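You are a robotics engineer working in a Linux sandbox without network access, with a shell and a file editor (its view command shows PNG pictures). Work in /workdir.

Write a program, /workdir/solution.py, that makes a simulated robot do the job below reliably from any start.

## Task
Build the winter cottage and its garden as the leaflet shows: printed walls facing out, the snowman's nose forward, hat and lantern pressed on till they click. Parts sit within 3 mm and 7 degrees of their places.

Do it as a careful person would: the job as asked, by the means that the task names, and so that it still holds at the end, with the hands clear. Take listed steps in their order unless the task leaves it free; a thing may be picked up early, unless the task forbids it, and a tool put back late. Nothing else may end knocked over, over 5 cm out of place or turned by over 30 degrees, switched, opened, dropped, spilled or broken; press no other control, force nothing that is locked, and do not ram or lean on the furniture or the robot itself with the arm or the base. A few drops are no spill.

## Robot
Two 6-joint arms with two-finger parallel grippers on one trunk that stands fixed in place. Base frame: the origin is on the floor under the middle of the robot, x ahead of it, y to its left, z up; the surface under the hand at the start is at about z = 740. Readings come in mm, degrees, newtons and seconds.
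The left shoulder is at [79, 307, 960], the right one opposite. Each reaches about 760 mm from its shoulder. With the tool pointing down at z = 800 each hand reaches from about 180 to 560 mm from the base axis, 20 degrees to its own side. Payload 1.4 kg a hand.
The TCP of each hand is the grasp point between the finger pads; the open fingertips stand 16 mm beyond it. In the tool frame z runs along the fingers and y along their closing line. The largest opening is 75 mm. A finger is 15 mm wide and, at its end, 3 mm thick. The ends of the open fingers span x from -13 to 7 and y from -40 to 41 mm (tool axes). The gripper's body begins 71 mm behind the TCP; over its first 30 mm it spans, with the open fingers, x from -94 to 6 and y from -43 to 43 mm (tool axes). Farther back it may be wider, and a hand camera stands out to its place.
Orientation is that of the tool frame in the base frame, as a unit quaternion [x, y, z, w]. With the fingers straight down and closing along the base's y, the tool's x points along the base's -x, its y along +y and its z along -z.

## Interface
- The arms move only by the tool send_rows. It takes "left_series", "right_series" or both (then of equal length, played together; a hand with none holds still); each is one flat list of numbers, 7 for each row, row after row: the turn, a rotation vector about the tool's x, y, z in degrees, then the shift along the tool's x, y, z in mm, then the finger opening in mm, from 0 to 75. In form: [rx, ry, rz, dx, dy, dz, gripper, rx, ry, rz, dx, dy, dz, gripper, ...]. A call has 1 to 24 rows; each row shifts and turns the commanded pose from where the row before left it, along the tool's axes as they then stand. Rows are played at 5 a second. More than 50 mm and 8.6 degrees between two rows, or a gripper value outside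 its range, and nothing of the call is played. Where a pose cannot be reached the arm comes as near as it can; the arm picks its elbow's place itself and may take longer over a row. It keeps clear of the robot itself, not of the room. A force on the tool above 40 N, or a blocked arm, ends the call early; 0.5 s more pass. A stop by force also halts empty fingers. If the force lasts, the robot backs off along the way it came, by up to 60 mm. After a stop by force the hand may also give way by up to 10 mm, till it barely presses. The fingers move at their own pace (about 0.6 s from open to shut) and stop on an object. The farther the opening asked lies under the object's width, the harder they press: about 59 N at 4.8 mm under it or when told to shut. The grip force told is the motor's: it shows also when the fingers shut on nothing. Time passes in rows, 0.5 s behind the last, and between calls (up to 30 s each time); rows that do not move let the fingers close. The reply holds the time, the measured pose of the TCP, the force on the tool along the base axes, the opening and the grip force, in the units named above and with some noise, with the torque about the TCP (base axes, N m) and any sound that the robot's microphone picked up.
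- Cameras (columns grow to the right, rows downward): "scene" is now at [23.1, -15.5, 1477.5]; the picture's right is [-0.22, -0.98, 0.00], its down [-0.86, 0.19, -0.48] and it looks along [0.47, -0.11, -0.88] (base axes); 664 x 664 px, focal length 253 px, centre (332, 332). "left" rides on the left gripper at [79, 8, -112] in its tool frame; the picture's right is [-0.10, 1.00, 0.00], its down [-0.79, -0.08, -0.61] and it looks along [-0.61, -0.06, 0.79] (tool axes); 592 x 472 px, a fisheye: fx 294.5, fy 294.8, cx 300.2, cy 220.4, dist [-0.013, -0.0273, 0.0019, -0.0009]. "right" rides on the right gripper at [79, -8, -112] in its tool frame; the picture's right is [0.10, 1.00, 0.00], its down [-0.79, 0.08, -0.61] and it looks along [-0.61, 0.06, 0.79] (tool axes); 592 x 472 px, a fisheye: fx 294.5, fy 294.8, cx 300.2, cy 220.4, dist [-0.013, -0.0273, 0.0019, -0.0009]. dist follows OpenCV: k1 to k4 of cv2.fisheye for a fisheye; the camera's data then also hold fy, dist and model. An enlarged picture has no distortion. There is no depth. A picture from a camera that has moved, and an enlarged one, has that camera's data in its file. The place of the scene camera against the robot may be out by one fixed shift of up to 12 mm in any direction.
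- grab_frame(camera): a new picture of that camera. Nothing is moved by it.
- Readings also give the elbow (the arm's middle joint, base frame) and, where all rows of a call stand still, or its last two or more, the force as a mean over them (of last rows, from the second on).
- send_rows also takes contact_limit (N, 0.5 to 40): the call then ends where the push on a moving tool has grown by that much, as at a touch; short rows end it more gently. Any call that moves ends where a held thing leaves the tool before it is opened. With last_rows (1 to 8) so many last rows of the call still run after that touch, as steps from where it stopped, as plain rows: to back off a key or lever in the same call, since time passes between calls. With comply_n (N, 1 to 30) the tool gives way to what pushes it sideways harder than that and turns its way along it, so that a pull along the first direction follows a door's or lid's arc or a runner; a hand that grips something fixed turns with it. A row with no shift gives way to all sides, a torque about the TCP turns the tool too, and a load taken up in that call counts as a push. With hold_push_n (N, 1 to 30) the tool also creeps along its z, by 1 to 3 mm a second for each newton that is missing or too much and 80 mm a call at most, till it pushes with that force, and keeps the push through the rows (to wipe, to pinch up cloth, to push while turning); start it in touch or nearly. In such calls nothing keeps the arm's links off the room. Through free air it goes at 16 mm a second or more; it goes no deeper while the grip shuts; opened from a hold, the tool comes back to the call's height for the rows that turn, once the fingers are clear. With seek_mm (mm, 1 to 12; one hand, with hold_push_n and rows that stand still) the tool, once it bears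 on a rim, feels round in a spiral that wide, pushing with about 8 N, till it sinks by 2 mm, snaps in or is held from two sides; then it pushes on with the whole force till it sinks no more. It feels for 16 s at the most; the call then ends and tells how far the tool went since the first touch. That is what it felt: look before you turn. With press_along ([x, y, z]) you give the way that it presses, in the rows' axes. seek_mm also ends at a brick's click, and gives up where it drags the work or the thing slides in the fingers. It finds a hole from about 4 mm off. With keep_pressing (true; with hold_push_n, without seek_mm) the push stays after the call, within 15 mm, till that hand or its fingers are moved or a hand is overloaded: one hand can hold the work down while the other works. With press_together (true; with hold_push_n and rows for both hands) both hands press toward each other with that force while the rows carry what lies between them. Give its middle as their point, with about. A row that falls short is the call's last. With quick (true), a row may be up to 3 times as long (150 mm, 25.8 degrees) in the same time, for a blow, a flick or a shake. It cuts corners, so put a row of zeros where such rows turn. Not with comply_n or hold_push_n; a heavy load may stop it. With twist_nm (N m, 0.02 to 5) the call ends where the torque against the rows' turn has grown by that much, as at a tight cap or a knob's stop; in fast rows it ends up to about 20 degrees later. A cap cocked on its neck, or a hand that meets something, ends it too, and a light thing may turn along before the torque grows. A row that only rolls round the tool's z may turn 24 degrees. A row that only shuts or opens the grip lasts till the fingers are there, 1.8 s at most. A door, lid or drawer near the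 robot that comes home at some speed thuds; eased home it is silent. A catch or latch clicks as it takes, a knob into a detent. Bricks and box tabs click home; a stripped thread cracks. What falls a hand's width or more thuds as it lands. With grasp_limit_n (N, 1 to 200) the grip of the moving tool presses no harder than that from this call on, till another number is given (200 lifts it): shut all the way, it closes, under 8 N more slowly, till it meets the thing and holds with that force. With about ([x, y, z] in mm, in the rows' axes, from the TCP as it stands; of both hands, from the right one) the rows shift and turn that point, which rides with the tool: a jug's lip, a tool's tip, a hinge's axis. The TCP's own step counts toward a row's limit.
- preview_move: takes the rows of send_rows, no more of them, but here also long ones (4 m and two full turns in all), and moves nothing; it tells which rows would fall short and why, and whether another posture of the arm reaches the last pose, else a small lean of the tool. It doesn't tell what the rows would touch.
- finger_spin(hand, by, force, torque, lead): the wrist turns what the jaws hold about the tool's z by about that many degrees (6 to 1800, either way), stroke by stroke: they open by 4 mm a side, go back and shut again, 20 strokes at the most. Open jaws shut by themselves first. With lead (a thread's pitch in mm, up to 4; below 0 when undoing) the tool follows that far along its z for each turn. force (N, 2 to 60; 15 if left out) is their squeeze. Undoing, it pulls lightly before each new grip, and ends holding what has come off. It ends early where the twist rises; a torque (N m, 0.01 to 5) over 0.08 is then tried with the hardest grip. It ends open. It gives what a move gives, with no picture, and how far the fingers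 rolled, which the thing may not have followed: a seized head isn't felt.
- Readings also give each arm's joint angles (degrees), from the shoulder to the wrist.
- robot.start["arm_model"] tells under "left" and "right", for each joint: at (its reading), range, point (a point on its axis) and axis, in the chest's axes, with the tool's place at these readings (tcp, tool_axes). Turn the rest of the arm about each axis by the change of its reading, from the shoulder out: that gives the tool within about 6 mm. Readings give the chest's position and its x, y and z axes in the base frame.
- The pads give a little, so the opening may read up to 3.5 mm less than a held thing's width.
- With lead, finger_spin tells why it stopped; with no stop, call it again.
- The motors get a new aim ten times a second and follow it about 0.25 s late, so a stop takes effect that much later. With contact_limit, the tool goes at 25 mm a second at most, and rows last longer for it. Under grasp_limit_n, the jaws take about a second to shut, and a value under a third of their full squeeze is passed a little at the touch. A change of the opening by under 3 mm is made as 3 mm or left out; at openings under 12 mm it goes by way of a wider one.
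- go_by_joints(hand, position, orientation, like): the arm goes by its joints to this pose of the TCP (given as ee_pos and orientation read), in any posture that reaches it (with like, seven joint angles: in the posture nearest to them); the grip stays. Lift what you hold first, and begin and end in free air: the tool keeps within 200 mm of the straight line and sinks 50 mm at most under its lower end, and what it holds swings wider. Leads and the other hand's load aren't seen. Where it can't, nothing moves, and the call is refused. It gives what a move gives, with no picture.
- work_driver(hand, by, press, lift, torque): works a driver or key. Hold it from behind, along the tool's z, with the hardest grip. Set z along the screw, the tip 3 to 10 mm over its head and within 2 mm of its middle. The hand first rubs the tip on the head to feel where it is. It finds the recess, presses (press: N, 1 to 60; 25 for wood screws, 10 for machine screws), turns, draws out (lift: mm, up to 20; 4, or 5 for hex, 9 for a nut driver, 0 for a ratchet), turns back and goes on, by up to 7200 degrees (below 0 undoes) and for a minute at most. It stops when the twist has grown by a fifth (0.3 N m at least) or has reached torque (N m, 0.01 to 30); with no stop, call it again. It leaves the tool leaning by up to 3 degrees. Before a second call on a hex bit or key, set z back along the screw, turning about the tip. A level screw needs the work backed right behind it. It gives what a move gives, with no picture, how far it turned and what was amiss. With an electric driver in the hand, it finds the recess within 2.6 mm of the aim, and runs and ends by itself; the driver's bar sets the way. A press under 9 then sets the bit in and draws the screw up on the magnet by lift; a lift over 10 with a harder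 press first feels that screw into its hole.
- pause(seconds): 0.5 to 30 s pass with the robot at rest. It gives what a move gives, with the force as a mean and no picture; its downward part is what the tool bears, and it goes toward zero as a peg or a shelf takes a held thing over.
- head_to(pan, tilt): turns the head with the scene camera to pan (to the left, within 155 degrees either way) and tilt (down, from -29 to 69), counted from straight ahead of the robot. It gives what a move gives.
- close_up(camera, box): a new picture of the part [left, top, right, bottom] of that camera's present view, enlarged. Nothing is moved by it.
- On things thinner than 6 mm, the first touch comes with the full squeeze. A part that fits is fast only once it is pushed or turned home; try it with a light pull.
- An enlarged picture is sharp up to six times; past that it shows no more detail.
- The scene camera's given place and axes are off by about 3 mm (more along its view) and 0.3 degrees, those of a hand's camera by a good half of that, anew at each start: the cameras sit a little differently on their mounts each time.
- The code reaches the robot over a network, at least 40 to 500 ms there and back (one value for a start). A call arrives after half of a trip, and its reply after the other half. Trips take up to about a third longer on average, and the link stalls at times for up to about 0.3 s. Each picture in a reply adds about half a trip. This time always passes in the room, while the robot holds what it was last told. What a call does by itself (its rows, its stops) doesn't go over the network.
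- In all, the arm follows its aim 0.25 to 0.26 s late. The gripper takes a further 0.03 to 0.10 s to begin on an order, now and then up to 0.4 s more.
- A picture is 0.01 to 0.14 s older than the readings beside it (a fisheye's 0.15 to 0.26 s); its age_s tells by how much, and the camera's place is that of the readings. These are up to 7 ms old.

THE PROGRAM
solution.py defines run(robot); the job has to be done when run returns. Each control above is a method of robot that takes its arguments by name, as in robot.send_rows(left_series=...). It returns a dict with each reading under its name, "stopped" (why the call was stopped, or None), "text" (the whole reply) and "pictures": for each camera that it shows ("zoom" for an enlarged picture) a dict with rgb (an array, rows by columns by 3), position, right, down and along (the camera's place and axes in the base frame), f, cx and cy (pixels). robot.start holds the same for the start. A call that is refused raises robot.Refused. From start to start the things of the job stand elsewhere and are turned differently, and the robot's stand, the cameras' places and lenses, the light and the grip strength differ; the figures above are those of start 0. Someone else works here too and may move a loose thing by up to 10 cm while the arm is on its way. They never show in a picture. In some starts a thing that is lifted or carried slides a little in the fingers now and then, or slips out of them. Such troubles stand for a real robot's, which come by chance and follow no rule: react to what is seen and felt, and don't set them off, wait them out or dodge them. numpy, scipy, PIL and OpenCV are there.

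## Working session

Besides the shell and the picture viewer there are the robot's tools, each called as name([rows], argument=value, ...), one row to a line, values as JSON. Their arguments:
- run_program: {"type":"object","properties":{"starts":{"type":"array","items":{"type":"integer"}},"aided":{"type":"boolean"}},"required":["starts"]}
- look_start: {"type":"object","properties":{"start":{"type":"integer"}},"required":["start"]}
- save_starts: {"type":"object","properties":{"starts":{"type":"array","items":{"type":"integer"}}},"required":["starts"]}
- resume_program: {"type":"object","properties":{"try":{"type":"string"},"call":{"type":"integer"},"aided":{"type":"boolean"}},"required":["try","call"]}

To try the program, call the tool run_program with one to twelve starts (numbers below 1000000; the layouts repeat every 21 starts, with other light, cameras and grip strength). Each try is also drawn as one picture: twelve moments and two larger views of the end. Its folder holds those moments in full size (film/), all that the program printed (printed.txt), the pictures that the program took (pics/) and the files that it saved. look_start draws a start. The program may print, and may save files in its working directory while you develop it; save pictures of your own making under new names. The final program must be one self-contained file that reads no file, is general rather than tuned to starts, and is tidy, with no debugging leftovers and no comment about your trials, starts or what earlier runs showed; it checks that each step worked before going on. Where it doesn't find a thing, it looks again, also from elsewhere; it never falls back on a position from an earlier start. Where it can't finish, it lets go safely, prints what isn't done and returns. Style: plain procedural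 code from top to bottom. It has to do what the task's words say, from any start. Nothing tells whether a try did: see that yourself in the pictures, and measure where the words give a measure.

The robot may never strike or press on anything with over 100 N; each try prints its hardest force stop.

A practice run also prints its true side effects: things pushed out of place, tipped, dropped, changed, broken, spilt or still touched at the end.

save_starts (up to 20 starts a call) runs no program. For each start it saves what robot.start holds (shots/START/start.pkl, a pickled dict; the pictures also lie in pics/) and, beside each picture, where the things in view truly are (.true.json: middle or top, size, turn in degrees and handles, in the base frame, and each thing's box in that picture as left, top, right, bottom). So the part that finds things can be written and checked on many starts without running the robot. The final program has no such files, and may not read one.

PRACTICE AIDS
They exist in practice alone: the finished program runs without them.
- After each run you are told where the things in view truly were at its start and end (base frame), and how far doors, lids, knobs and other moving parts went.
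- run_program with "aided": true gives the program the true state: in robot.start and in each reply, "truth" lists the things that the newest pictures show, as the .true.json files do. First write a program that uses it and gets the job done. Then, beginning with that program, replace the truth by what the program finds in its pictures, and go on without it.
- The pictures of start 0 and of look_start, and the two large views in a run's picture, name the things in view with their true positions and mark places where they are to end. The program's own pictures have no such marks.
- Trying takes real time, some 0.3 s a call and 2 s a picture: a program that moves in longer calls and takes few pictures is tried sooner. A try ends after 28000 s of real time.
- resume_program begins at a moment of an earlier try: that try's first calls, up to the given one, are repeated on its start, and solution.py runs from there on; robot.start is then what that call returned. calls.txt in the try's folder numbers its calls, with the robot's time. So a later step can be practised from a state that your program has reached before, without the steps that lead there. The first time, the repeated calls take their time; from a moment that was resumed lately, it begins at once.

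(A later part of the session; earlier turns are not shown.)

View /workdir/pics/a.png

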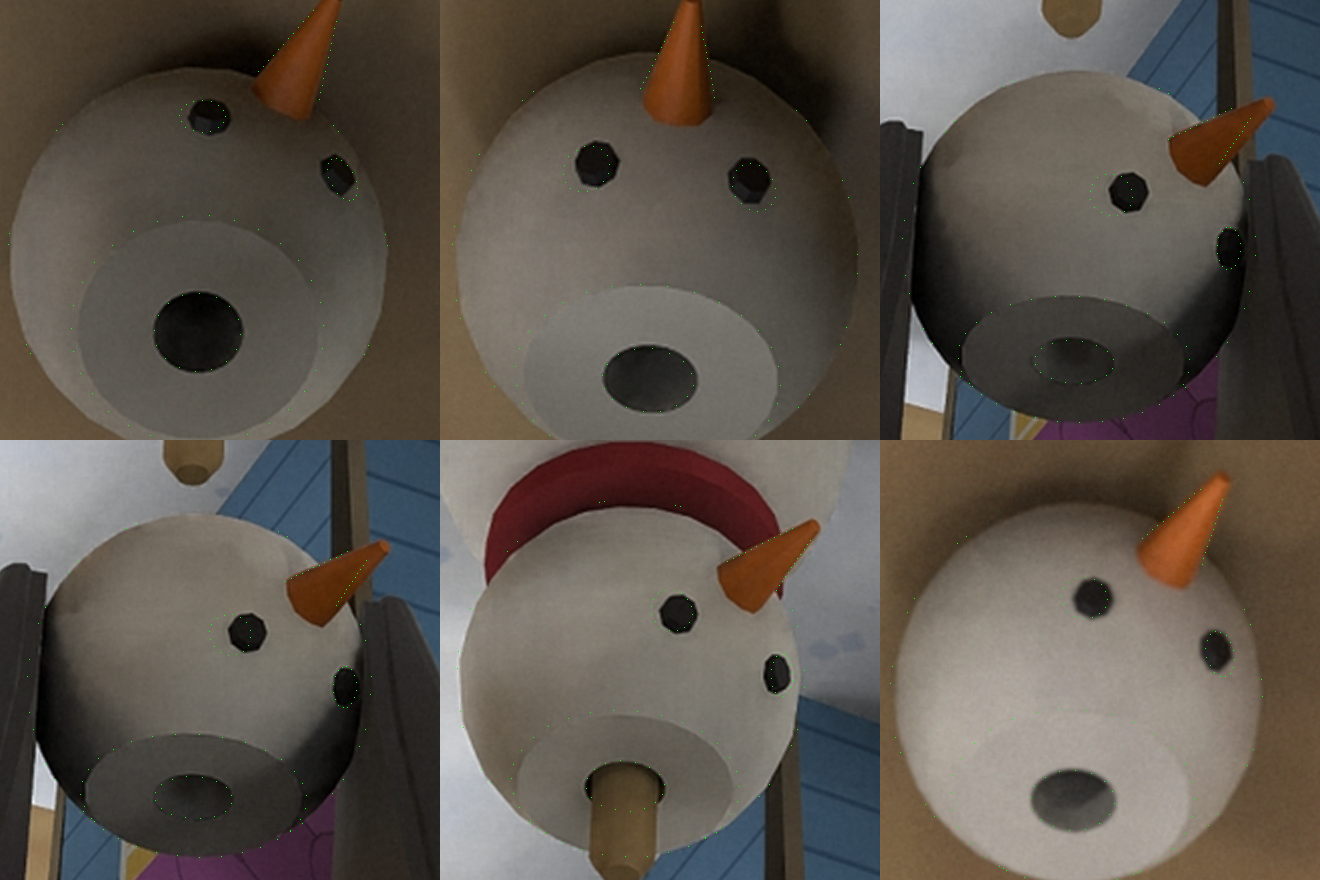

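```bash
cd /workdir; wc -l dev/*.py
```

```text
   423 dev/act.py
   295 dev/arm.py
    50 dev/base_exp.py
    10 dev/build.py
   134 dev/dev.py
    38 dev/e1.py
   138 dev/e10.py
    23 dev/e11.py
    18 dev/e12.py
    20 dev/e13.py
    22 dev/e14.py
    20 dev/e15.py
    15 dev/e16.py
     7 dev/e17.py
    15 dev/e2.py
    26 dev/e3.py
    48 dev/e4.py
    51 dev/e5.py
    42 dev/e6.py
    36 dev/e7.py
    22 dev/e8.py
    48 dev/e9.py
     7 dev/ed.py
   118 dev/find.py
   175 dev/geo.py
     8 dev/head.py
   112 dev/kin.py
    52 dev/lib.py
   222 dev/look.py
    13 dev/map.py
    20 dev/ortho.py
    29 dev/pl.py
    27 dev/pl2.py
   178 dev/plan.py
   111 dev/room.py
   178 dev/shapes.py
    14 dev/sheet.py
   150 dev/survey.py
   194 dev/vis.py
  3109 total
```

```bash
cd /workdir/dev; cat head.py kin.py geo.py arm.py room.py
```

```text
import cv2
import numpy as np
from scipy.ndimage import gaussian_filter1d, maximum_filter1d
from scipy.spatial import ConvexHull
from scipy.spatial.transform import Rotation

PIXEL_CENTRE = 0.5
TABLE = 740.0


# ---------------------------------------------------------------- poses and the arms' geometry

SIDE = {"left": 1.0, "right": -1.0}
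JOINT_RANGE = np.array([[-148, 173], [-88, 118], [2, 175], [-88, 88], [2, 178], [-118, 118.0]])
UPPER, FORE, BEND = 264.0, np.hypot(60, 245), np.arctan2(60, 245)
REACH = 512.0
DOWN = np.diag([-1.0, 1, -1])


def rot(vector):
    """Rotation matrix of a rotation vector in radians."""
    x, y, z = vector
    a = np.sqrt(x * x + y * y + z * z)
    K = np.array([[0, -z, y], [z, 0, -x], [-y, x, 0.0]])
    if a < 1e-9:
        return np.eye(3) + K
    return np.eye(3) + np.sin(a) / a * K + (1 - np.cos(a)) / (a * a) * K @ K


def rotvec(R):
    return Rotation.from_matrix(R).as_rotvec()


def turn(axis, degrees):
    axis = np.eye(3)["xyz".index(axis)] if isinstance(axis, str) else np.asarray(axis, float)
    return rot(axis * np.radians(degrees))


def pose(R=None, p=(0, 0, 0)):
    T = np.eye(4)
    if R is not None:
        T[:3, :3] = R
    T[:3, 3] = p
    return T


def inv(T):
    return pose(T[:3, :3].T, -T[:3, :3].T @ T[:3, 3])


def apply(T, points):
    return np.asarray(points, float) @ T[:3, :3].T + T[:3, 3]


def arm_frames(hand, q):
    """Joint points, joint axes and the tool's pose at joint angles q (degrees)."""
    s = SIDE[hand]
    points = np.array([[60, 300 * s, 919.1], [80, 300 * s, 960], [80, 300 * s, 1224], [20, 300 * s, 1469],
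                       [20, 300 * s, 1543], [20, 300 * s, 1543.0]])
    axes = np.array([[0, 0, -s], [0, 1, 0], [0, 1, 0], [0, 1, 0], [-s, 0, 0], [0, 1, 0.0]])
    T = np.eye(4)
    for i in range(6):
        R = turn(axes[i], q[i])
        step = pose(R, points[i] - R @ points[i])
        points[i], axes[i] = apply(T, points[i]), T[:3, :3] @ axes[i]
        T = T @ step
    return points, axes, T @ pose(np.array([[1, 0, 0], [0, 0, -s], [0, s, 0]]), (64, 133.7 * s, 1543))


def forward(hand, q):
    return arm_frames(hand, q)[2]


def wrist_place(hand, T):
    """Tool poses as: first joint, reach and height of the fourth joint, its pitch, fifth and sixth joint."""
    s = SIDE[hand]
    wrist = T[..., :3, 3] - 44 * T[..., :3, 0] - 166.3 * T[..., :3, 2] - (60, 300 * s, 960)
    azimuth = np.arctan2(wrist[..., 1], wrist[..., 0])
    c, n = np.cos(azimuth)[..., None], np.sin(azimuth)[..., None]
    out, aside, up = c * T[..., 0, :3] + n * T[..., 1, :3], c * T[..., 1, :3] - n * T[..., 0, :3], T[..., 2, :3]
    pitch = np.arctan2(out[..., 2], up[..., 2]) % (2 * np.pi)
    hinge = np.cos(pitch)[..., None] * out - np.sin(pitch)[..., None] * up
    return np.stack([np.degrees(-s * azimuth), np.hypot(wrist[..., 0], wrist[..., 1]) - 20 - 74 * np.sin(pitch),
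                     wrist[..., 2] - 74 * np.cos(pitch), np.degrees(pitch),
                     np.degrees(np.arccos(np.clip(-s * aside[..., 2], -1, 1))),
                     np.degrees(np.arctan2(s * hinge[..., 1], hinge[..., 0]))], -1)


def joints_at(place):
    """Joint angles, elbow up, for such a place; one that is too far is drawn in at the same height."""
    q1, r, h, pitch, q5, q6 = np.moveaxis(place, -1, 0)
    r = np.minimum(r, np.sqrt(np.maximum((REACH + 2) ** 2 - h * h, 1)))
    c = np.clip((r * r + h * h - UPPER ** 2 - FORE ** 2) / (2 * UPPER * FORE), -1, 1)
    q2 = np.degrees(np.arctan2(r, h) - np.arctan2(FORE * np.sqrt(1 - c * c), UPPER + FORE * c))
    q3 = np.degrees(np.arccos(c) + BEND)
    return np.stack([q1, q2, q3, pitch - q2 - q3, q5, q6], -1)


def inverse(hand, T):
    return joints_at(wrist_place(hand, T))


def read_pose(reply, hand):
    return pose(Rotation.from_quat(reply[hand + "_orientation"]).as_matrix(), reply[hand + "_ee_pos"])


def read_joints(reply, hand):
    return np.array(reply[hand + "_joint angles"], float)[[0, 1, 3, 4, 5, 6]]


def best_joints(reply, hand):
    """The joint angles that agree best with the rounded readings of joints, elbow and tool."""
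    q = read_joints(reply, hand)
    points, axes, T = arm_frames(hand, q)
    told = read_pose(reply, hand)
    tool = np.radians(np.cross(axes, T[:3, 3] - points)).T
    elbow = np.radians(np.cross(axes, points[2] - points)).T * [1, 1, 0, 0, 0, 0]
    A = np.vstack([np.eye(6) / 0.035, tool / 0.08, elbow / 0.35])
    b = np.hstack([np.zeros(6), (told[:3, 3] - T[:3, 3]) / 0.08, (reply[hand + "_elbow"] - points[2]) / 0.35])
    return q + np.linalg.lstsq(A, b, rcond=None)[0]


# ---------------------------------------------------------------- shapes

def solid(points):
    """A convex piece: its faces as half-spaces, and a sphere around it."""
    points = np.asarray(points, float)
    faces = np.unique(ConvexHull(points).equations.round(5), axis=0)
    centre = (points.min(0) + points.max(0)) / 2
    return {"normals": faces[:, :3], "offsets": faces[:, 3], "centre": centre, "corners": points,
            "radius": np.linalg.norm(points - centre, axis=1).max()}


def box(x0, x1, y0, y1, z0, z1):
    return np.array([[x, y, z] for x in (x0, x1) for y in (y0, y1) for z in (z0, z1)], float)


def ring(r, z, n=24, centre=(0, 0)):
    a = np.arange(n) * 2 * np.pi / n
    return np.stack([centre[0] + r * np.cos(a), centre[1] + r * np.sin(a), np.full(n, float(z))], 1)


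def line_marks(a, b, step=2.0, bright=(0, 0, 0), trim=0.6):
    """Points along a straight edge, as rows of: point, tangent, way to the brighter side (zero if unknown)."""
    a, b = np.asarray(a, float), np.asarray(b, float)
    length = np.linalg.norm(b - a)
    n = max(2, int(round(length / step)))
    trim = min(trim, length / 4)
    t = (b - a) / length
    points = a + np.outer(trim + (np.arange(n) + 0.5) / n * (length - 2 * trim), t)
    return np.hstack([points, np.tile(t, (n, 1)), np.tile(bright, (n, 1))])


def loop_marks(corners, step=2.0, bright=0):
    """Edges of a closed outline; for a level, counter-clockwise one, bright is +1 inside or -1 outside."""
    corners = np.asarray(corners, float)
    marks = []
    for a, b in zip(corners, np.roll(corners, -1, 0)):
        inward = np.cross([0, 0, 1], b - a) / np.linalg.norm(b - a)
        marks.append(line_marks(a, b, step, bright * inward))
    return np.vstack(marks)


def circle_marks(r, z, centre=(0, 0), step=2.0, bright=0):
    n = max(16, int(2 * np.pi * r / step))
    out = ring(1, 0, n)
    return np.hstack([ring(r, z, n, centre), np.cross([0, 0, 1], out), -bright * out])


def rectangle(cx, cy, lx, ly, z):
    return [(cx - lx / 2, cy - ly / 2, z), (cx + lx / 2, cy - ly / 2, z),
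            (cx + lx / 2, cy + ly / 2, z), (cx - lx / 2, cy + ly / 2, z)]


def surface_points(corners, step):
    """Points with normals spread over the faces of a convex piece."""
    hull = ConvexHull(corners)
    rows = []
    for triangle, face in zip(hull.simplices, hull.equations):
        a, b, c = hull.points[triangle]
        n = int(np.ceil(max(np.linalg.norm(b - a), np.linalg.norm(c - a), np.linalg.norm(c - b)) / step * 1.5))
        i, j = np.nonzero(np.add.outer(np.arange(n + 1), np.arange(n + 1)) <= n)
        points = a + np.outer(i / n, b - a) + np.outer(j / n, c - a)
        rows.append(np.hstack([points, np.tile(face[:3], (len(i), 1))]))
    rows = np.vstack(rows)
    return rows[np.unique(np.round(rows[:, :3] / step + 0.21), axis=0, return_index=True)[1]]


def whole(solids, marks, contour, skin, materials):
    corners = np.vstack([piece["corners"] for piece in solids])
    centre = (corners.min(0) + corners.max(0)) / 2
    return {"solids": solids, "marks": np.vstack([np.zeros((0, 9))] + list(marks)), "skin": skin,
            "contour": np.array(contour, float).reshape(-1, 4), "materials": np.array(materials, "U6"),
            "corners": corners, "centre": centre, "radius": np.linalg.norm(corners - centre, axis=1).max()}


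def shape(pieces, marks=(), contour=(), step=3.0):
    """pieces: (corners of a convex piece, its material); marks: edges; contour: profile of the round faces."""
    solids = [solid(corners) for corners, _ in pieces]
    skin, materials = [], []
    for corners, material in pieces:
        rows = surface_points(corners, step)
        rows = rows[distance_to(solids, rows[:, :3] + 0.4 * rows[:, 3:]) > 0]
        skin.append(rows)
        materials += [material] * len(rows)
    return whole(solids, marks, contour, np.vstack(skin), materials)


def turned_shape(sections, circles, pieces=(), marks=(), step=2.0):
    """A round part. sections: convex (radius, height) profiles with materials; circles: its sharp rims."""
    contour, pieces = [], list(pieces)
    for profile, material in sections:
        pieces.append((np.vstack([ring(r, z, 20) for r, z in profile]), material))
        for (r0, z0), (r1, z1) in zip(profile, profile[1:]):
            length = np.hypot(r1 - r0, z1 - z0)
            n = max(1, int(round(length / 1.2)))
            for t in (np.arange(n) + 0.5) / n:
                contour.append((r0 + t * (r1 - r0), z0 + t * (z1 - z0), (z1 - z0) / length, (r0 - r1) / length))
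    marks = list(marks) + [circle_marks(r, z, step=1.4) for r, z in circles]
    return shape(pieces, marks, contour, step)


def joined(members):
    """One shape made of several (shape, pose)."""
    marks, skin, solids = [], [], []
    for form, T in members:
        R = T[:3, :3].T
        marks.append(np.hstack([apply(T, form["marks"][:, :3]), form["marks"][:, 3:6] @ R, form["marks"][:, 6:] @ R]))
        skin.append(np.hstack([apply(T, form["skin"][:, :3]), form["skin"][:, 3:] @ R]))
        solids += [solid(apply(T, piece["corners"])) for piece in form["solids"]]
    return whole(solids, marks, [], np.vstack(skin), np.hstack([form["materials"] for form, _ in members]))


def distance_to(solids, points):
    """Distance of each point from the nearest piece (negative inside; never too large)."""
    best = np.full(len(points), np.inf)
    for piece in solids:
        best = np.minimum(best, (points @ piece["normals"].T + piece["offsets"]).max(1))
    return best


def hidden(solids, eye, points, grow):
    """Which points are hidden from the eye by the pieces, these grown by so many mm."""
    out = np.zeros(len(points), bool)
    rays = points - eye
    squares = (rays * rays).sum(1)
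    for piece in solids:
        t = np.clip(rays @ (piece["centre"] - eye) / squares, 0, 1)
        near = np.linalg.norm(eye + t[:, None] * rays - piece["centre"], axis=1) < piece["radius"] + abs(grow)
        near = np.nonzero(near & ~out)[0]
        if len(near) == 0:
            continue
        start = piece["normals"] @ eye + piece["offsets"] - grow
        slope = rays[near] @ piece["normals"].T
        slope[np.abs(slope) < 1e-9] = 1e-9
        t = -start / slope
        enter = np.where(slope < 0, t, 0).max(1)
        leave = np.where(slope > 0, t, 1).min(1)
        out[near] = np.maximum(enter, 0) < np.minimum(leave, 1)
    return out


def covered(screens, eye, points):
    """screens: (shape, pose, margin) of everything that may stand in the way."""
    out = np.zeros(len(points), bool)
    rays = points - eye
    squares = (rays * rays).sum(1)
    for form, T, margin in screens:
        middle = apply(T, form["centre"]) - eye
        t = np.clip(rays @ middle / squares, 0, 1)
        near = np.nonzero(~out & (np.linalg.norm(t[:, None] * rays - middle, axis=1) < form["radius"] + abs(margin)))[0]
        if len(near):
            back = inv(T)
            out[near] = hidden(form["solids"], apply(back, eye), apply(back, points[near]), margin)
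    return out


def visible_marks(form, T, eye, screens=()):
    """The edges of a shape at pose T that the eye sees, in the base frame."""
    local = apply(inv(T), eye)
    marks = [form["marks"]]
    if len(form["contour"]):
        r, z, nr, nz = form["contour"].T
        c = (nr * r + nz * (z - local[2])) / np.maximum(nr * np.hypot(local[0], local[1]), 1e-9)
        ok = np.abs(c) < 0.98
        for sign in (-1, 1):
            a = np.arctan2(local[1], local[0]) + sign * np.arccos(c[ok])
            points = np.stack([r[ok] * np.cos(a), r[ok] * np.sin(a), z[ok]], 1)
            tangents = np.cross(np.stack([nr[ok] * np.cos(a), nr[ok] * np.sin(a), nz[ok]], 1), points - local)
            tangents /= np.linalg.norm(tangents, axis=1, keepdims=True)
            marks.append(np.hstack([points, tangents, 0 * points]))
    marks = np.vstack(marks)
    marks = marks[~hidden(form["solids"], local, marks[:, :3], -0.08)]
    marks = np.hstack([apply(T, marks[:, :3]), marks[:, 3:6] @ T[:3, :3].T, marks[:, 6:] @ T[:3, :3].T])
    return marks[~covered(screens, eye, marks[:, :3])]


# ---------------------------------------------------------------- where a hand truly is

STIFFNESS = np.array([80, 80, 80, 10, 10, 10.0])  # N m per radian
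FRICTION = np.array([0.34, 0.98, 0.45, 0.5, 0.6, 0.5])  # degrees by which a turning joint trails its aim
SCATTER = np.array([0.09, 0.1, 0.17, 0.17, 0.09, 0.09])  # degrees by which a short step goes astray
MIDDLE = np.array([450.0, 0, 760])
ERRORS = np.hstack([  # how far each unknown of an arm may be off: its stand, its camera's seat, then those of slack()
    (9, 9, 3), [0.007] * 3, [1.5] * 3, [0.004] * 3, [0.12] * 6, (1.5, 0.6, 0.7, 3.5, 1.8, 2.2), [0.3] * 4, [0.12] * 2,
    [0.07] * 3])
PASSING, OFFSETS = slice(12, 18), slice(18, 24)


def new_arm(start, hand):
    """What is known of an arm. Its joints' offsets turn the hand about the TCP of the start rather than shift it."""
    q, mixing = best_joints(start, hand), np.eye(len(ERRORS))
    arm = {"hand": hand, "q": q, "aim": q, "way": np.zeros(6), "bias": np.array([0, -0.2, 0, 0, 0, 0]), "opening": 75.0,
           "snapped": False, "width": start[hand + "_width"], "holds": None, "lens": make_view(start["pictures"][hand])}
    mixing[:3, OFFSETS] = -levers(arm, q)
    arm.update(errors=np.hstack([0 * ERRORS[:-3], -0.13, -0.07, -0.03]), doubt=mixing @ np.diag(ERRORS ** 2) @ mixing.T,
               seat=inv(forward(hand, q)) @ arm["lens"]["T"])
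    return arm


def slack(hand, q, way):
    """How the links stand off their motors per unit of: passing errors, offsets, sag, and play under load and motion."""
    points, axes, T = arm_frames(hand, q)
    lever = -np.cross(axes, apply(T, (-30, 0, -90)) - points)[:, 2]
    E = np.eye(6)
    return np.hstack([E, E, (E * lever / (300, 300, 300, 100, 100, 100))[:, 1:5], (E * np.tanh(lever / 15))[:, 3:5],
                      (E * way)[:, [0, 4, 5]]])


def stand(arm):
    return shifted(np.eye(4), MIDDLE, arm["errors"][:6])


def link_angles(arm):
    return arm["q"] + slack(arm["hand"], arm["q"], arm["way"]) @ arm["errors"][12:]


def tool_pose(arm):
    return stand(arm) @ forward(arm["hand"], link_angles(arm))


def camera_pose(arm):
    return tool_pose(arm) @ shifted(arm["seat"], arm["seat"][:3, 3], arm["errors"][6:12])


def carried(twists, start, end):
    """Twists (columns) about one point, told about another."""
< truncated lines 348-403 >
...inalg.norm(steps[:, 3:], axis=1).max() < 49:
                break
        rows += [step + [float(arm["opening"])] for step in steps.tolist()]
        arm["aim"] = aim
    for part in np.array_split(np.array(rows), (len(rows) + 23) // 24):
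        reply = cell["robot"].send_rows(**{hand + "_series": part.ravel().tolist()}, **options)
        note_reply(arm, reply)
        if reply["stopped"]:
            sync_command(cell, arm)
            return reply["stopped"]
    return None


def levers(arm, q, spot=(0, 0, 0)):
    """How a spot, given in the tool's axes, moves per degree of each joint."""
    points, axes, T = arm_frames(arm["hand"], q)
    return np.radians(np.cross(axes, apply(T, spot) - points)).T


def play(cell, arm, links, pushes=None, spot=(0, 0, 0), again=True):
    """Moves through these link angles. The aims lead by the joints' friction, and by what the pushes (N) need.

    A move without pushes is a free one: it ends at rest, and teaches how far each joint stays off its aim hereabouts.
    Where it ends far off, a row has fallen short: the command is then set anew, and the rest is tried again.
    """
    at, way, motors, bias = link_angles(arm), arm["way"], arm["q"], arm["bias"]
    span = np.abs(np.array(links) - at).max(0)
    moved = span > (0.1, 0.05, 0.05, 0.05, 0.05, 0.05)
    first = (links[min(2, len(links) - 1)] - at) * moved
    aims = [motors + bias + 0.7 * FRICTION * np.sign(first) * (np.abs(first) > 0.05)] if pushes is None else []
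    stretch, since, was = np.zeros(6), motors, way
    for k, q in enumerate(links):
        step = (q - at) * (np.abs(q - at) > 0.03) * moved
        back = step * stretch < 0
        stretch, since, was = step + stretch * ~back, np.where(back, motors, since), np.where(back, way, was)
        way, at = np.where(step != 0, np.sign(step), way), at + step
        motors = at - slack(arm["hand"], at, way) @ arm["errors"][12:]
        aims.append(motors + bias + np.sign(stretch) * FRICTION)
        if pushes is not None:
            aims[-1] = aims[-1] + np.degrees(np.degrees(pushes[k] @ levers(arm, at, spot)) / 1000 / STIFFNESS)
    lead = aims[-1]
    if pushes is None:
        aims += [lead, motors + bias]
    stopped = send_aims(cell, arm, np.clip(aims, JOINT_RANGE[:, 0] + 0.5, JOINT_RANGE[:, 1] - 0.5))
    step, lag = arm["q"] - since, lead - arm["q"]
    arm["way"] = np.clip(was + step * (np.abs(step) > 0.05) / 0.13, -1, 1)
    if pushes is not None or stopped:
        return stopped
    miss = inv(forward(arm["hand"], motors)) @ forward(arm["hand"], arm["q"])
    miss = max(np.linalg.norm(miss[:3, 3]), 3 * np.degrees(np.linalg.norm(rotvec(miss[:3, :3]))))
    if miss > 5.5:
        say("ASTRAY", arm["hand"], "wanted", motors.round(1), "off", (arm["q"] - motors).round(1), round(miss, 1))
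        sync_command(cell, arm)
        if again:
            return play(cell, arm, np.linspace(link_angles(arm), links[-1], 5)[1:], again=False) if miss < 40 else "fell short"
    else:
        turned, slipped = step * np.sign(stretch) > SCATTER, (step * stretch <= 0) & (np.abs(step) > 0.12)
        bias = bias + 0.35 * turned * (lag - np.sign(stretch) * FRICTION - bias) - 0.4 * slipped * step
        arm["bias"] = np.clip(bias, lag - FRICTION - SCATTER, lag + FRICTION + SCATTER).clip(-1, 1)
    return None


def on_arc(arm, q, spot, rise):
    """The link angles q, with the shoulder alone turned so that a spot on the tool rises by so many mm."""
    return q + np.eye(6)[1] * rise / levers(arm, q, spot)[2, 1]


def inch(cell, arm, T, spot, within, above=0, per_degree=0.16):
    """Brings a spot on the tool to its place in the pose T by short steps of few joints. Returns the miss that is left.

    With above, it ends that much higher, where the shoulder alone will lower it onto its place.
    """
    misses = []
    while True:
        now, q = tool_pose(arm), link_angles(arm)
        effects = np.vstack([levers(arm, q, spot), arm_frames(arm["hand"], q)[1].T])
        miss = np.hstack([apply(now, spot) - apply(T, spot), np.degrees(rotvec(now[:3, :3] @ T[:3, :3].T))])
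        weights = np.diag([1, 1, 1] + [per_degree] * 3)
        if above:
            arc = effects[:, 1] / effects[2, 1]
            miss, weights[:, 2] = miss - above * arc, -weights @ arc
            weights[2, 2] = 0.16
        effects, miss = weights @ effects, weights @ miss
        trace_inch(arm, miss)
        misses.append(np.linalg.norm(miss))
        stuck = len(misses) > 2 and misses[-1] > max(2.5, 0.8 * misses[-3])
        if misses[-1] < within * (0.92 + 0.08 * len(misses)) or misses[-1] > 12 or stuck or len(misses) > 6:
            return misses[-1]
        choices = []
        for used in np.indices((2,) * 6).reshape(6, -1).T[1:]:
            step = np.linalg.solve((effects * used).T @ (effects * used) + 0.01 * np.eye(6), -(effects * used).T @ miss)
            astray = ((effects * used * SCATTER * (1.7, 1, 1, 1, 1, 1)) ** 2).sum()
            choices.append((((miss + effects @ step) ** 2).sum() + astray, step))
        step = min(choices, key=lambda choice: choice[0])[1]
        arm["asked"] = step
        play(cell, arm, [q + step] * 2)


def eased(length):
    """Shares of a way, row by row, with a soft start and a softer end; length is counted in full steps."""
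    n = int(np.ceil(length)) + 3
    k = np.arange(n)
    speeds = np.minimum(np.minimum(1, 0.45 * (k + 1)), 0.09 * (n - k) ** 1.7)
    return np.cumsum(speeds) / speeds.sum()


def between(A, B, shares, pivot=(0, 0, 0)):
    """Poses on the way from A to B; the pivot, given in their own axes, goes straight."""
    start = apply(A, pivot)
    twist = np.hstack([apply(B, pivot) - start, rotvec(B[:3, :3] @ A[:3, :3].T)])
    return np.array([shifted(A, start, share * twist) for share in shares])


def joints_for(arm, poses):
    return inverse(arm["hand"], inv(stand(arm)) @ np.array(poses))


def follow(cell, arm, poses, pushes=None, spot=(0, 0, 0)):
    return play(cell, arm, joints_for(arm, poses), pushes, spot)


def glide(cell, arm, T, step=20.0):
    """Moves the tool straight to the pose T, by about so many mm a row."""
    A = tool_pose(arm)
    length = max(np.linalg.norm(T[:3, 3] - A[:3, 3]) / step, np.degrees(np.linalg.norm(rotvec(T[:3, :3] @ A[:3, :3].T))) / 6)
    return follow(cell, arm, between(A, T, eased(length)))


def lifted(T, dz):
    return pose(None, (0, 0, dz)) @ T


def set_fingers(cell, arm, opening, **options):
    arm["opening"] = opening
    send_aims(cell, arm, [arm["aim"]], **options)
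    return arm["width"]


def route(cell, arm, T, opening, gap):
    """Link angles, row by row, that take the hand with what it holds to the pose T, by this gap over everything."""
    hand = arm["hand"]
    cloud = hand_cloud(hand, max(arm["width"], opening))
    if arm["holds"]:
        thing = cell["things"][arm["holds"]]
        cloud = np.vstack([cloud, apply(thing["grip"], thing["form"]["skin"][::2, :3])])
    heights = widened(height_map(cell), 12)
    if np.linalg.norm((tool_pose(arm) - T)[:2, 3]) > 60:
        heights = np.maximum(heights, 98)
    ends = [wrist_place(hand, inv(stand(arm)) @ end) for end in (tool_pose(arm), T)]
    for swing in (0, 50, 100, 150):
        places = np.linspace(*ends, 31)
        places[:, 1] += swing * np.sin(np.linspace(0, np.pi, 31)) ** 0.7
        for _ in range(2):
            poses = np.array([stand(arm) @ forward(hand, q) for q in joints_at(places)])
            points = placed(poses, cloud)
            lift = (height_at(heights, points) - points[..., 2]).max(1) + gap
            lift = np.maximum(gaussian_filter1d(maximum_filter1d(lift, 5), 1.0), lift).clip(0)
            places[:, 2] += np.minimum(np.maximum.accumulate(lift), np.maximum.accumulate(lift[::-1])[::-1])
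        if not meets_trunk(arm, poses[2:-2], cloud[::2]).any():
            break
    places[3:-3, 1] = np.minimum(places[3:-3, 1], np.sqrt((REACH - 6) ** 2 - places[3:-3, 2] ** 2))
    rows = [ends[0]]
    for leg in (np.array([ends[0], places[0]]), places, np.array([places[-1], ends[1]])):
        steps = np.abs(np.diff(leg, axis=0))
        steps = np.maximum(np.linalg.norm(steps[:, :3] * (9, 1, 1), axis=1) / (42 if len(leg) > 2 else 25),
                           np.linalg.norm(steps[:, [0, 3, 4, 5]], axis=1) / 7.5)
        gone = np.hstack([0, np.cumsum(steps)])
        if gone[-1] > 0.02:
            rows += list(np.stack([np.interp(gone[-1] * eased(gone[-1]), gone, column) for column in leg.T], 1))
    return joints_at(np.array(rows[1:] or rows))


def travel(cell, arm, T, opening=None):
    """Takes the hand to the pose T; after a stop it goes on higher up. Tells whether it got there."""
    if opening is not None:
        arm["opening"] = opening
    return any(not play(cell, arm, route(cell, arm, T, arm["opening"], gap)) for gap in (15, 35, 60))


def parking(hand):
    return pose(turn("z", 55 * SIDE[hand]) @ DOWN, (215, 520 * SIDE[hand], 965))


def park(cell, but=None):
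    """Takes the hands out of the way."""
    for hand, arm in cell["arms"].items():
        if arm is not but and np.linalg.norm(tool_pose(arm)[:3, 3] - parking(hand)[:3, 3]) > 30:
            travel(cell, arm, parking(hand))


# ---------------------------------------------------------------- room for the hand

MAP_CORNER, MAP_SIZE = np.array([0, -750]), (950, 1450)
CLOUDS = {}


def hand_cloud(hand, opening):
    """Points all over the hand and wrist, in the tool's axes."""
    key = hand, int(np.ceil(opening / 2))
    if key not in CLOUDS:
        pieces = [piece["corners"] for piece in hand_shape(hand, 2 * key[1])["solids"]]
        pieces += [np.vstack([ring(r, z, 8, (89, 11 * SIDE[hand])) for r, z in ball(18, -123, -141, -105)]),
                   np.vstack([ring(42, z, 8, (-44, 0)) for z in (-205, -145)])]
        CLOUDS[key] = np.vstack([np.vstack([corners, surface_points(corners, 5 if corners[:, 2].max() > 0 else 10)[:, :3]])
                                 for corners in pieces])
    return CLOUDS[key]


def placed(poses, cloud):
    return cloud @ poses[:, :3, :3].transpose(0, 2, 1) + poses[:, None, :3, 3]


def at_trunk(points, margin):
    """Whether any of each row of points lies at or under the plate that carries the arms, or at their shoulders."""
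    x, y, z = np.moveaxis(points, -1, 0)
    plate = (x < 164 + margin) & (np.abs(y) < 405 + margin) & (z < 860 + margin)
    return (plate | (np.hypot(x - 72, np.abs(y) - 300) < 54 + margin) & (z < 1020)).any(-1)


def meets_trunk(arm, poses, cloud, leeway=0):
    """Whether the hand at each pose is too near the robot's body, either truly or as its motors read it."""
    points = placed(poses, cloud)
    meets = at_trunk(points, -2 - leeway)
    for k in np.nonzero(at_trunk(points, 40) & ~meets)[0]:
        read = forward(arm["hand"], joints_for(arm, poses[k]) - arm["errors"][OFFSETS])
        meets[k] = at_trunk(apply(read, cloud), 10 - 1.5 * leeway)
    return meets


def relief(thing):
    """The top of a thing in mm over the table, on a grid of 1 mm: (where it lies on the map, heights)."""
    if thing.get("relief") is None or thing["relief"][0] is not thing["T"]:
        corners = apply(thing["T"], thing["form"]["corners"])[:, :2] - MAP_CORNER
        low = np.clip(corners.min(0), 0, MAP_SIZE).astype(int)
        high = np.clip(corners.max(0) + 2, 0, MAP_SIZE).astype(int)
        x, y = np.meshgrid(*(np.arange(a, b, dtype=np.float32) + c for a, b, c in zip(low, high, MAP_CORNER)), indexing="ij")
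        heights = np.zeros(x.shape, np.float32)
        for piece in thing["form"]["solids"]:
            normals = piece["normals"] @ thing["T"][:3, :3].T
            top, bottom = np.full(x.shape, np.inf), np.full(x.shape, -np.inf)
            for (nx, ny, nz), offset in zip(normals, piece["offsets"] - normals @ thing["T"][:3, 3] - 0.3):
                z = -(nx * x + ny * y + offset) / (nz if abs(nz) > 1e-6 else 1e-6)
                top, bottom = (np.minimum(top, z), bottom) if nz > -1e-6 else (top, np.maximum(bottom, z))
            heights = np.maximum(heights, np.where(top >= bottom, top - TABLE, 0))
        thing["relief"] = thing["T"], np.s_[low[0]:high[0], low[1]:high[1]], heights.clip(0, 235).round().astype(np.uint8)
    return thing["relief"][1:]


def height_map(cell, but=()):
    """The height of everything over the table; the neighbours' things at both sides count as a low wall."""
    heights = np.zeros(MAP_SIZE, np.uint8)
    if "band" in cell:
        heights[:, :int(cell["band"][0] - MAP_CORNER[1])] = heights[:, int(cell["band"][1] - MAP_CORNER[1]):] = 38
    for thing in standing(cell, but).values():
        where, top = relief(thing)
        heights[where] = np.maximum(heights[where], top)
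    return heights


def widened(heights, by):
    return cv2.dilate(heights, cv2.getStructuringElement(cv2.MORPH_ELLIPSE, (2 * by + 1,) * 2))


def height_at(heights, points):
    i, j = (np.clip(points[..., k] - MAP_CORNER[k] + 0.5, 0, MAP_SIZE[k] - 1).astype(np.int32) for k in (0, 1))
    return heights[i, j] + np.float32(TABLE)


def room_maps(cell, but=()):
    """Height maps with a growing gap kept round the parts; the first must never be entered."""
    heights = height_map(cell, but)
    boards = height_map(cell, [name for name in cell["things"] if name not in BOARDS])
    parts = np.where(heights > boards, heights, 0)
    return np.stack([np.maximum(widened(boards, gap), np.where(widened(parts, gap) > 0, widened(parts, gap) + gap, 0))
                     for gap in (2, 4, 7, 11)], -1)


def strain(arm, poses, leeway=0):
    """How awkward these tool poses are for the arm; infinite where it doesn't reach them with room to spare."""
    places = wrist_place(arm["hand"], inv(stand(arm)) @ poses)
    q = joints_at(places) - arm["errors"][OFFSETS]
    spare = np.minimum(q - JOINT_RANGE[:, 0], JOINT_RANGE[:, 1] - q) - (3, 3, 3, 9, 12, 5)
    spare[:, 0] = np.minimum(spare[:, 0], 2 * (82 - q[:, 0]))
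    spare[:, 2] = REACH - np.hypot(places[:, 1], np.maximum(np.abs(places[:, 2]), places[:, 2] + 15))
    cost = 3 * np.exp(-spare.clip(0) / 12).sum(1) + ((q[:, 4] - 90) / 60) ** 2 + 0.3 * (q[:, 5] / 90) ** 2
    return np.where((spare > -leeway * np.array([1, 1, 4, 2, 2, 1])).all(1) & (places[:, 1] > 90 - 5 * leeway), cost, np.inf)


def pose_costs(arm, poses, opening, maps, leeway=0):
    """The cost of having the open hand at each pose, having come from above. Leeway eases the margins of a plan."""
    cost = strain(arm, poses, leeway)
    cloud = hand_cloud(arm["hand"], opening).astype(np.float32)
    for group in np.array_split(np.nonzero(np.isfinite(cost))[0], 1 + len(cost) // 400):
        points = placed(poses[group].astype(np.float32), cloud)
        inside = (height_at(maps, points) + 0.5 - 0.5 * leeway > points[..., 2:]).any(1)
        cost[group] += np.where(inside[:, 0], np.inf, inside[:, 1:] @ (3, 1.5, 0.5))
        group = group[~inside[:, 0]]
        cost[group[meets_trunk(arm, poses[group], cloud[::4], leeway)]] = np.inf
    return cost
```

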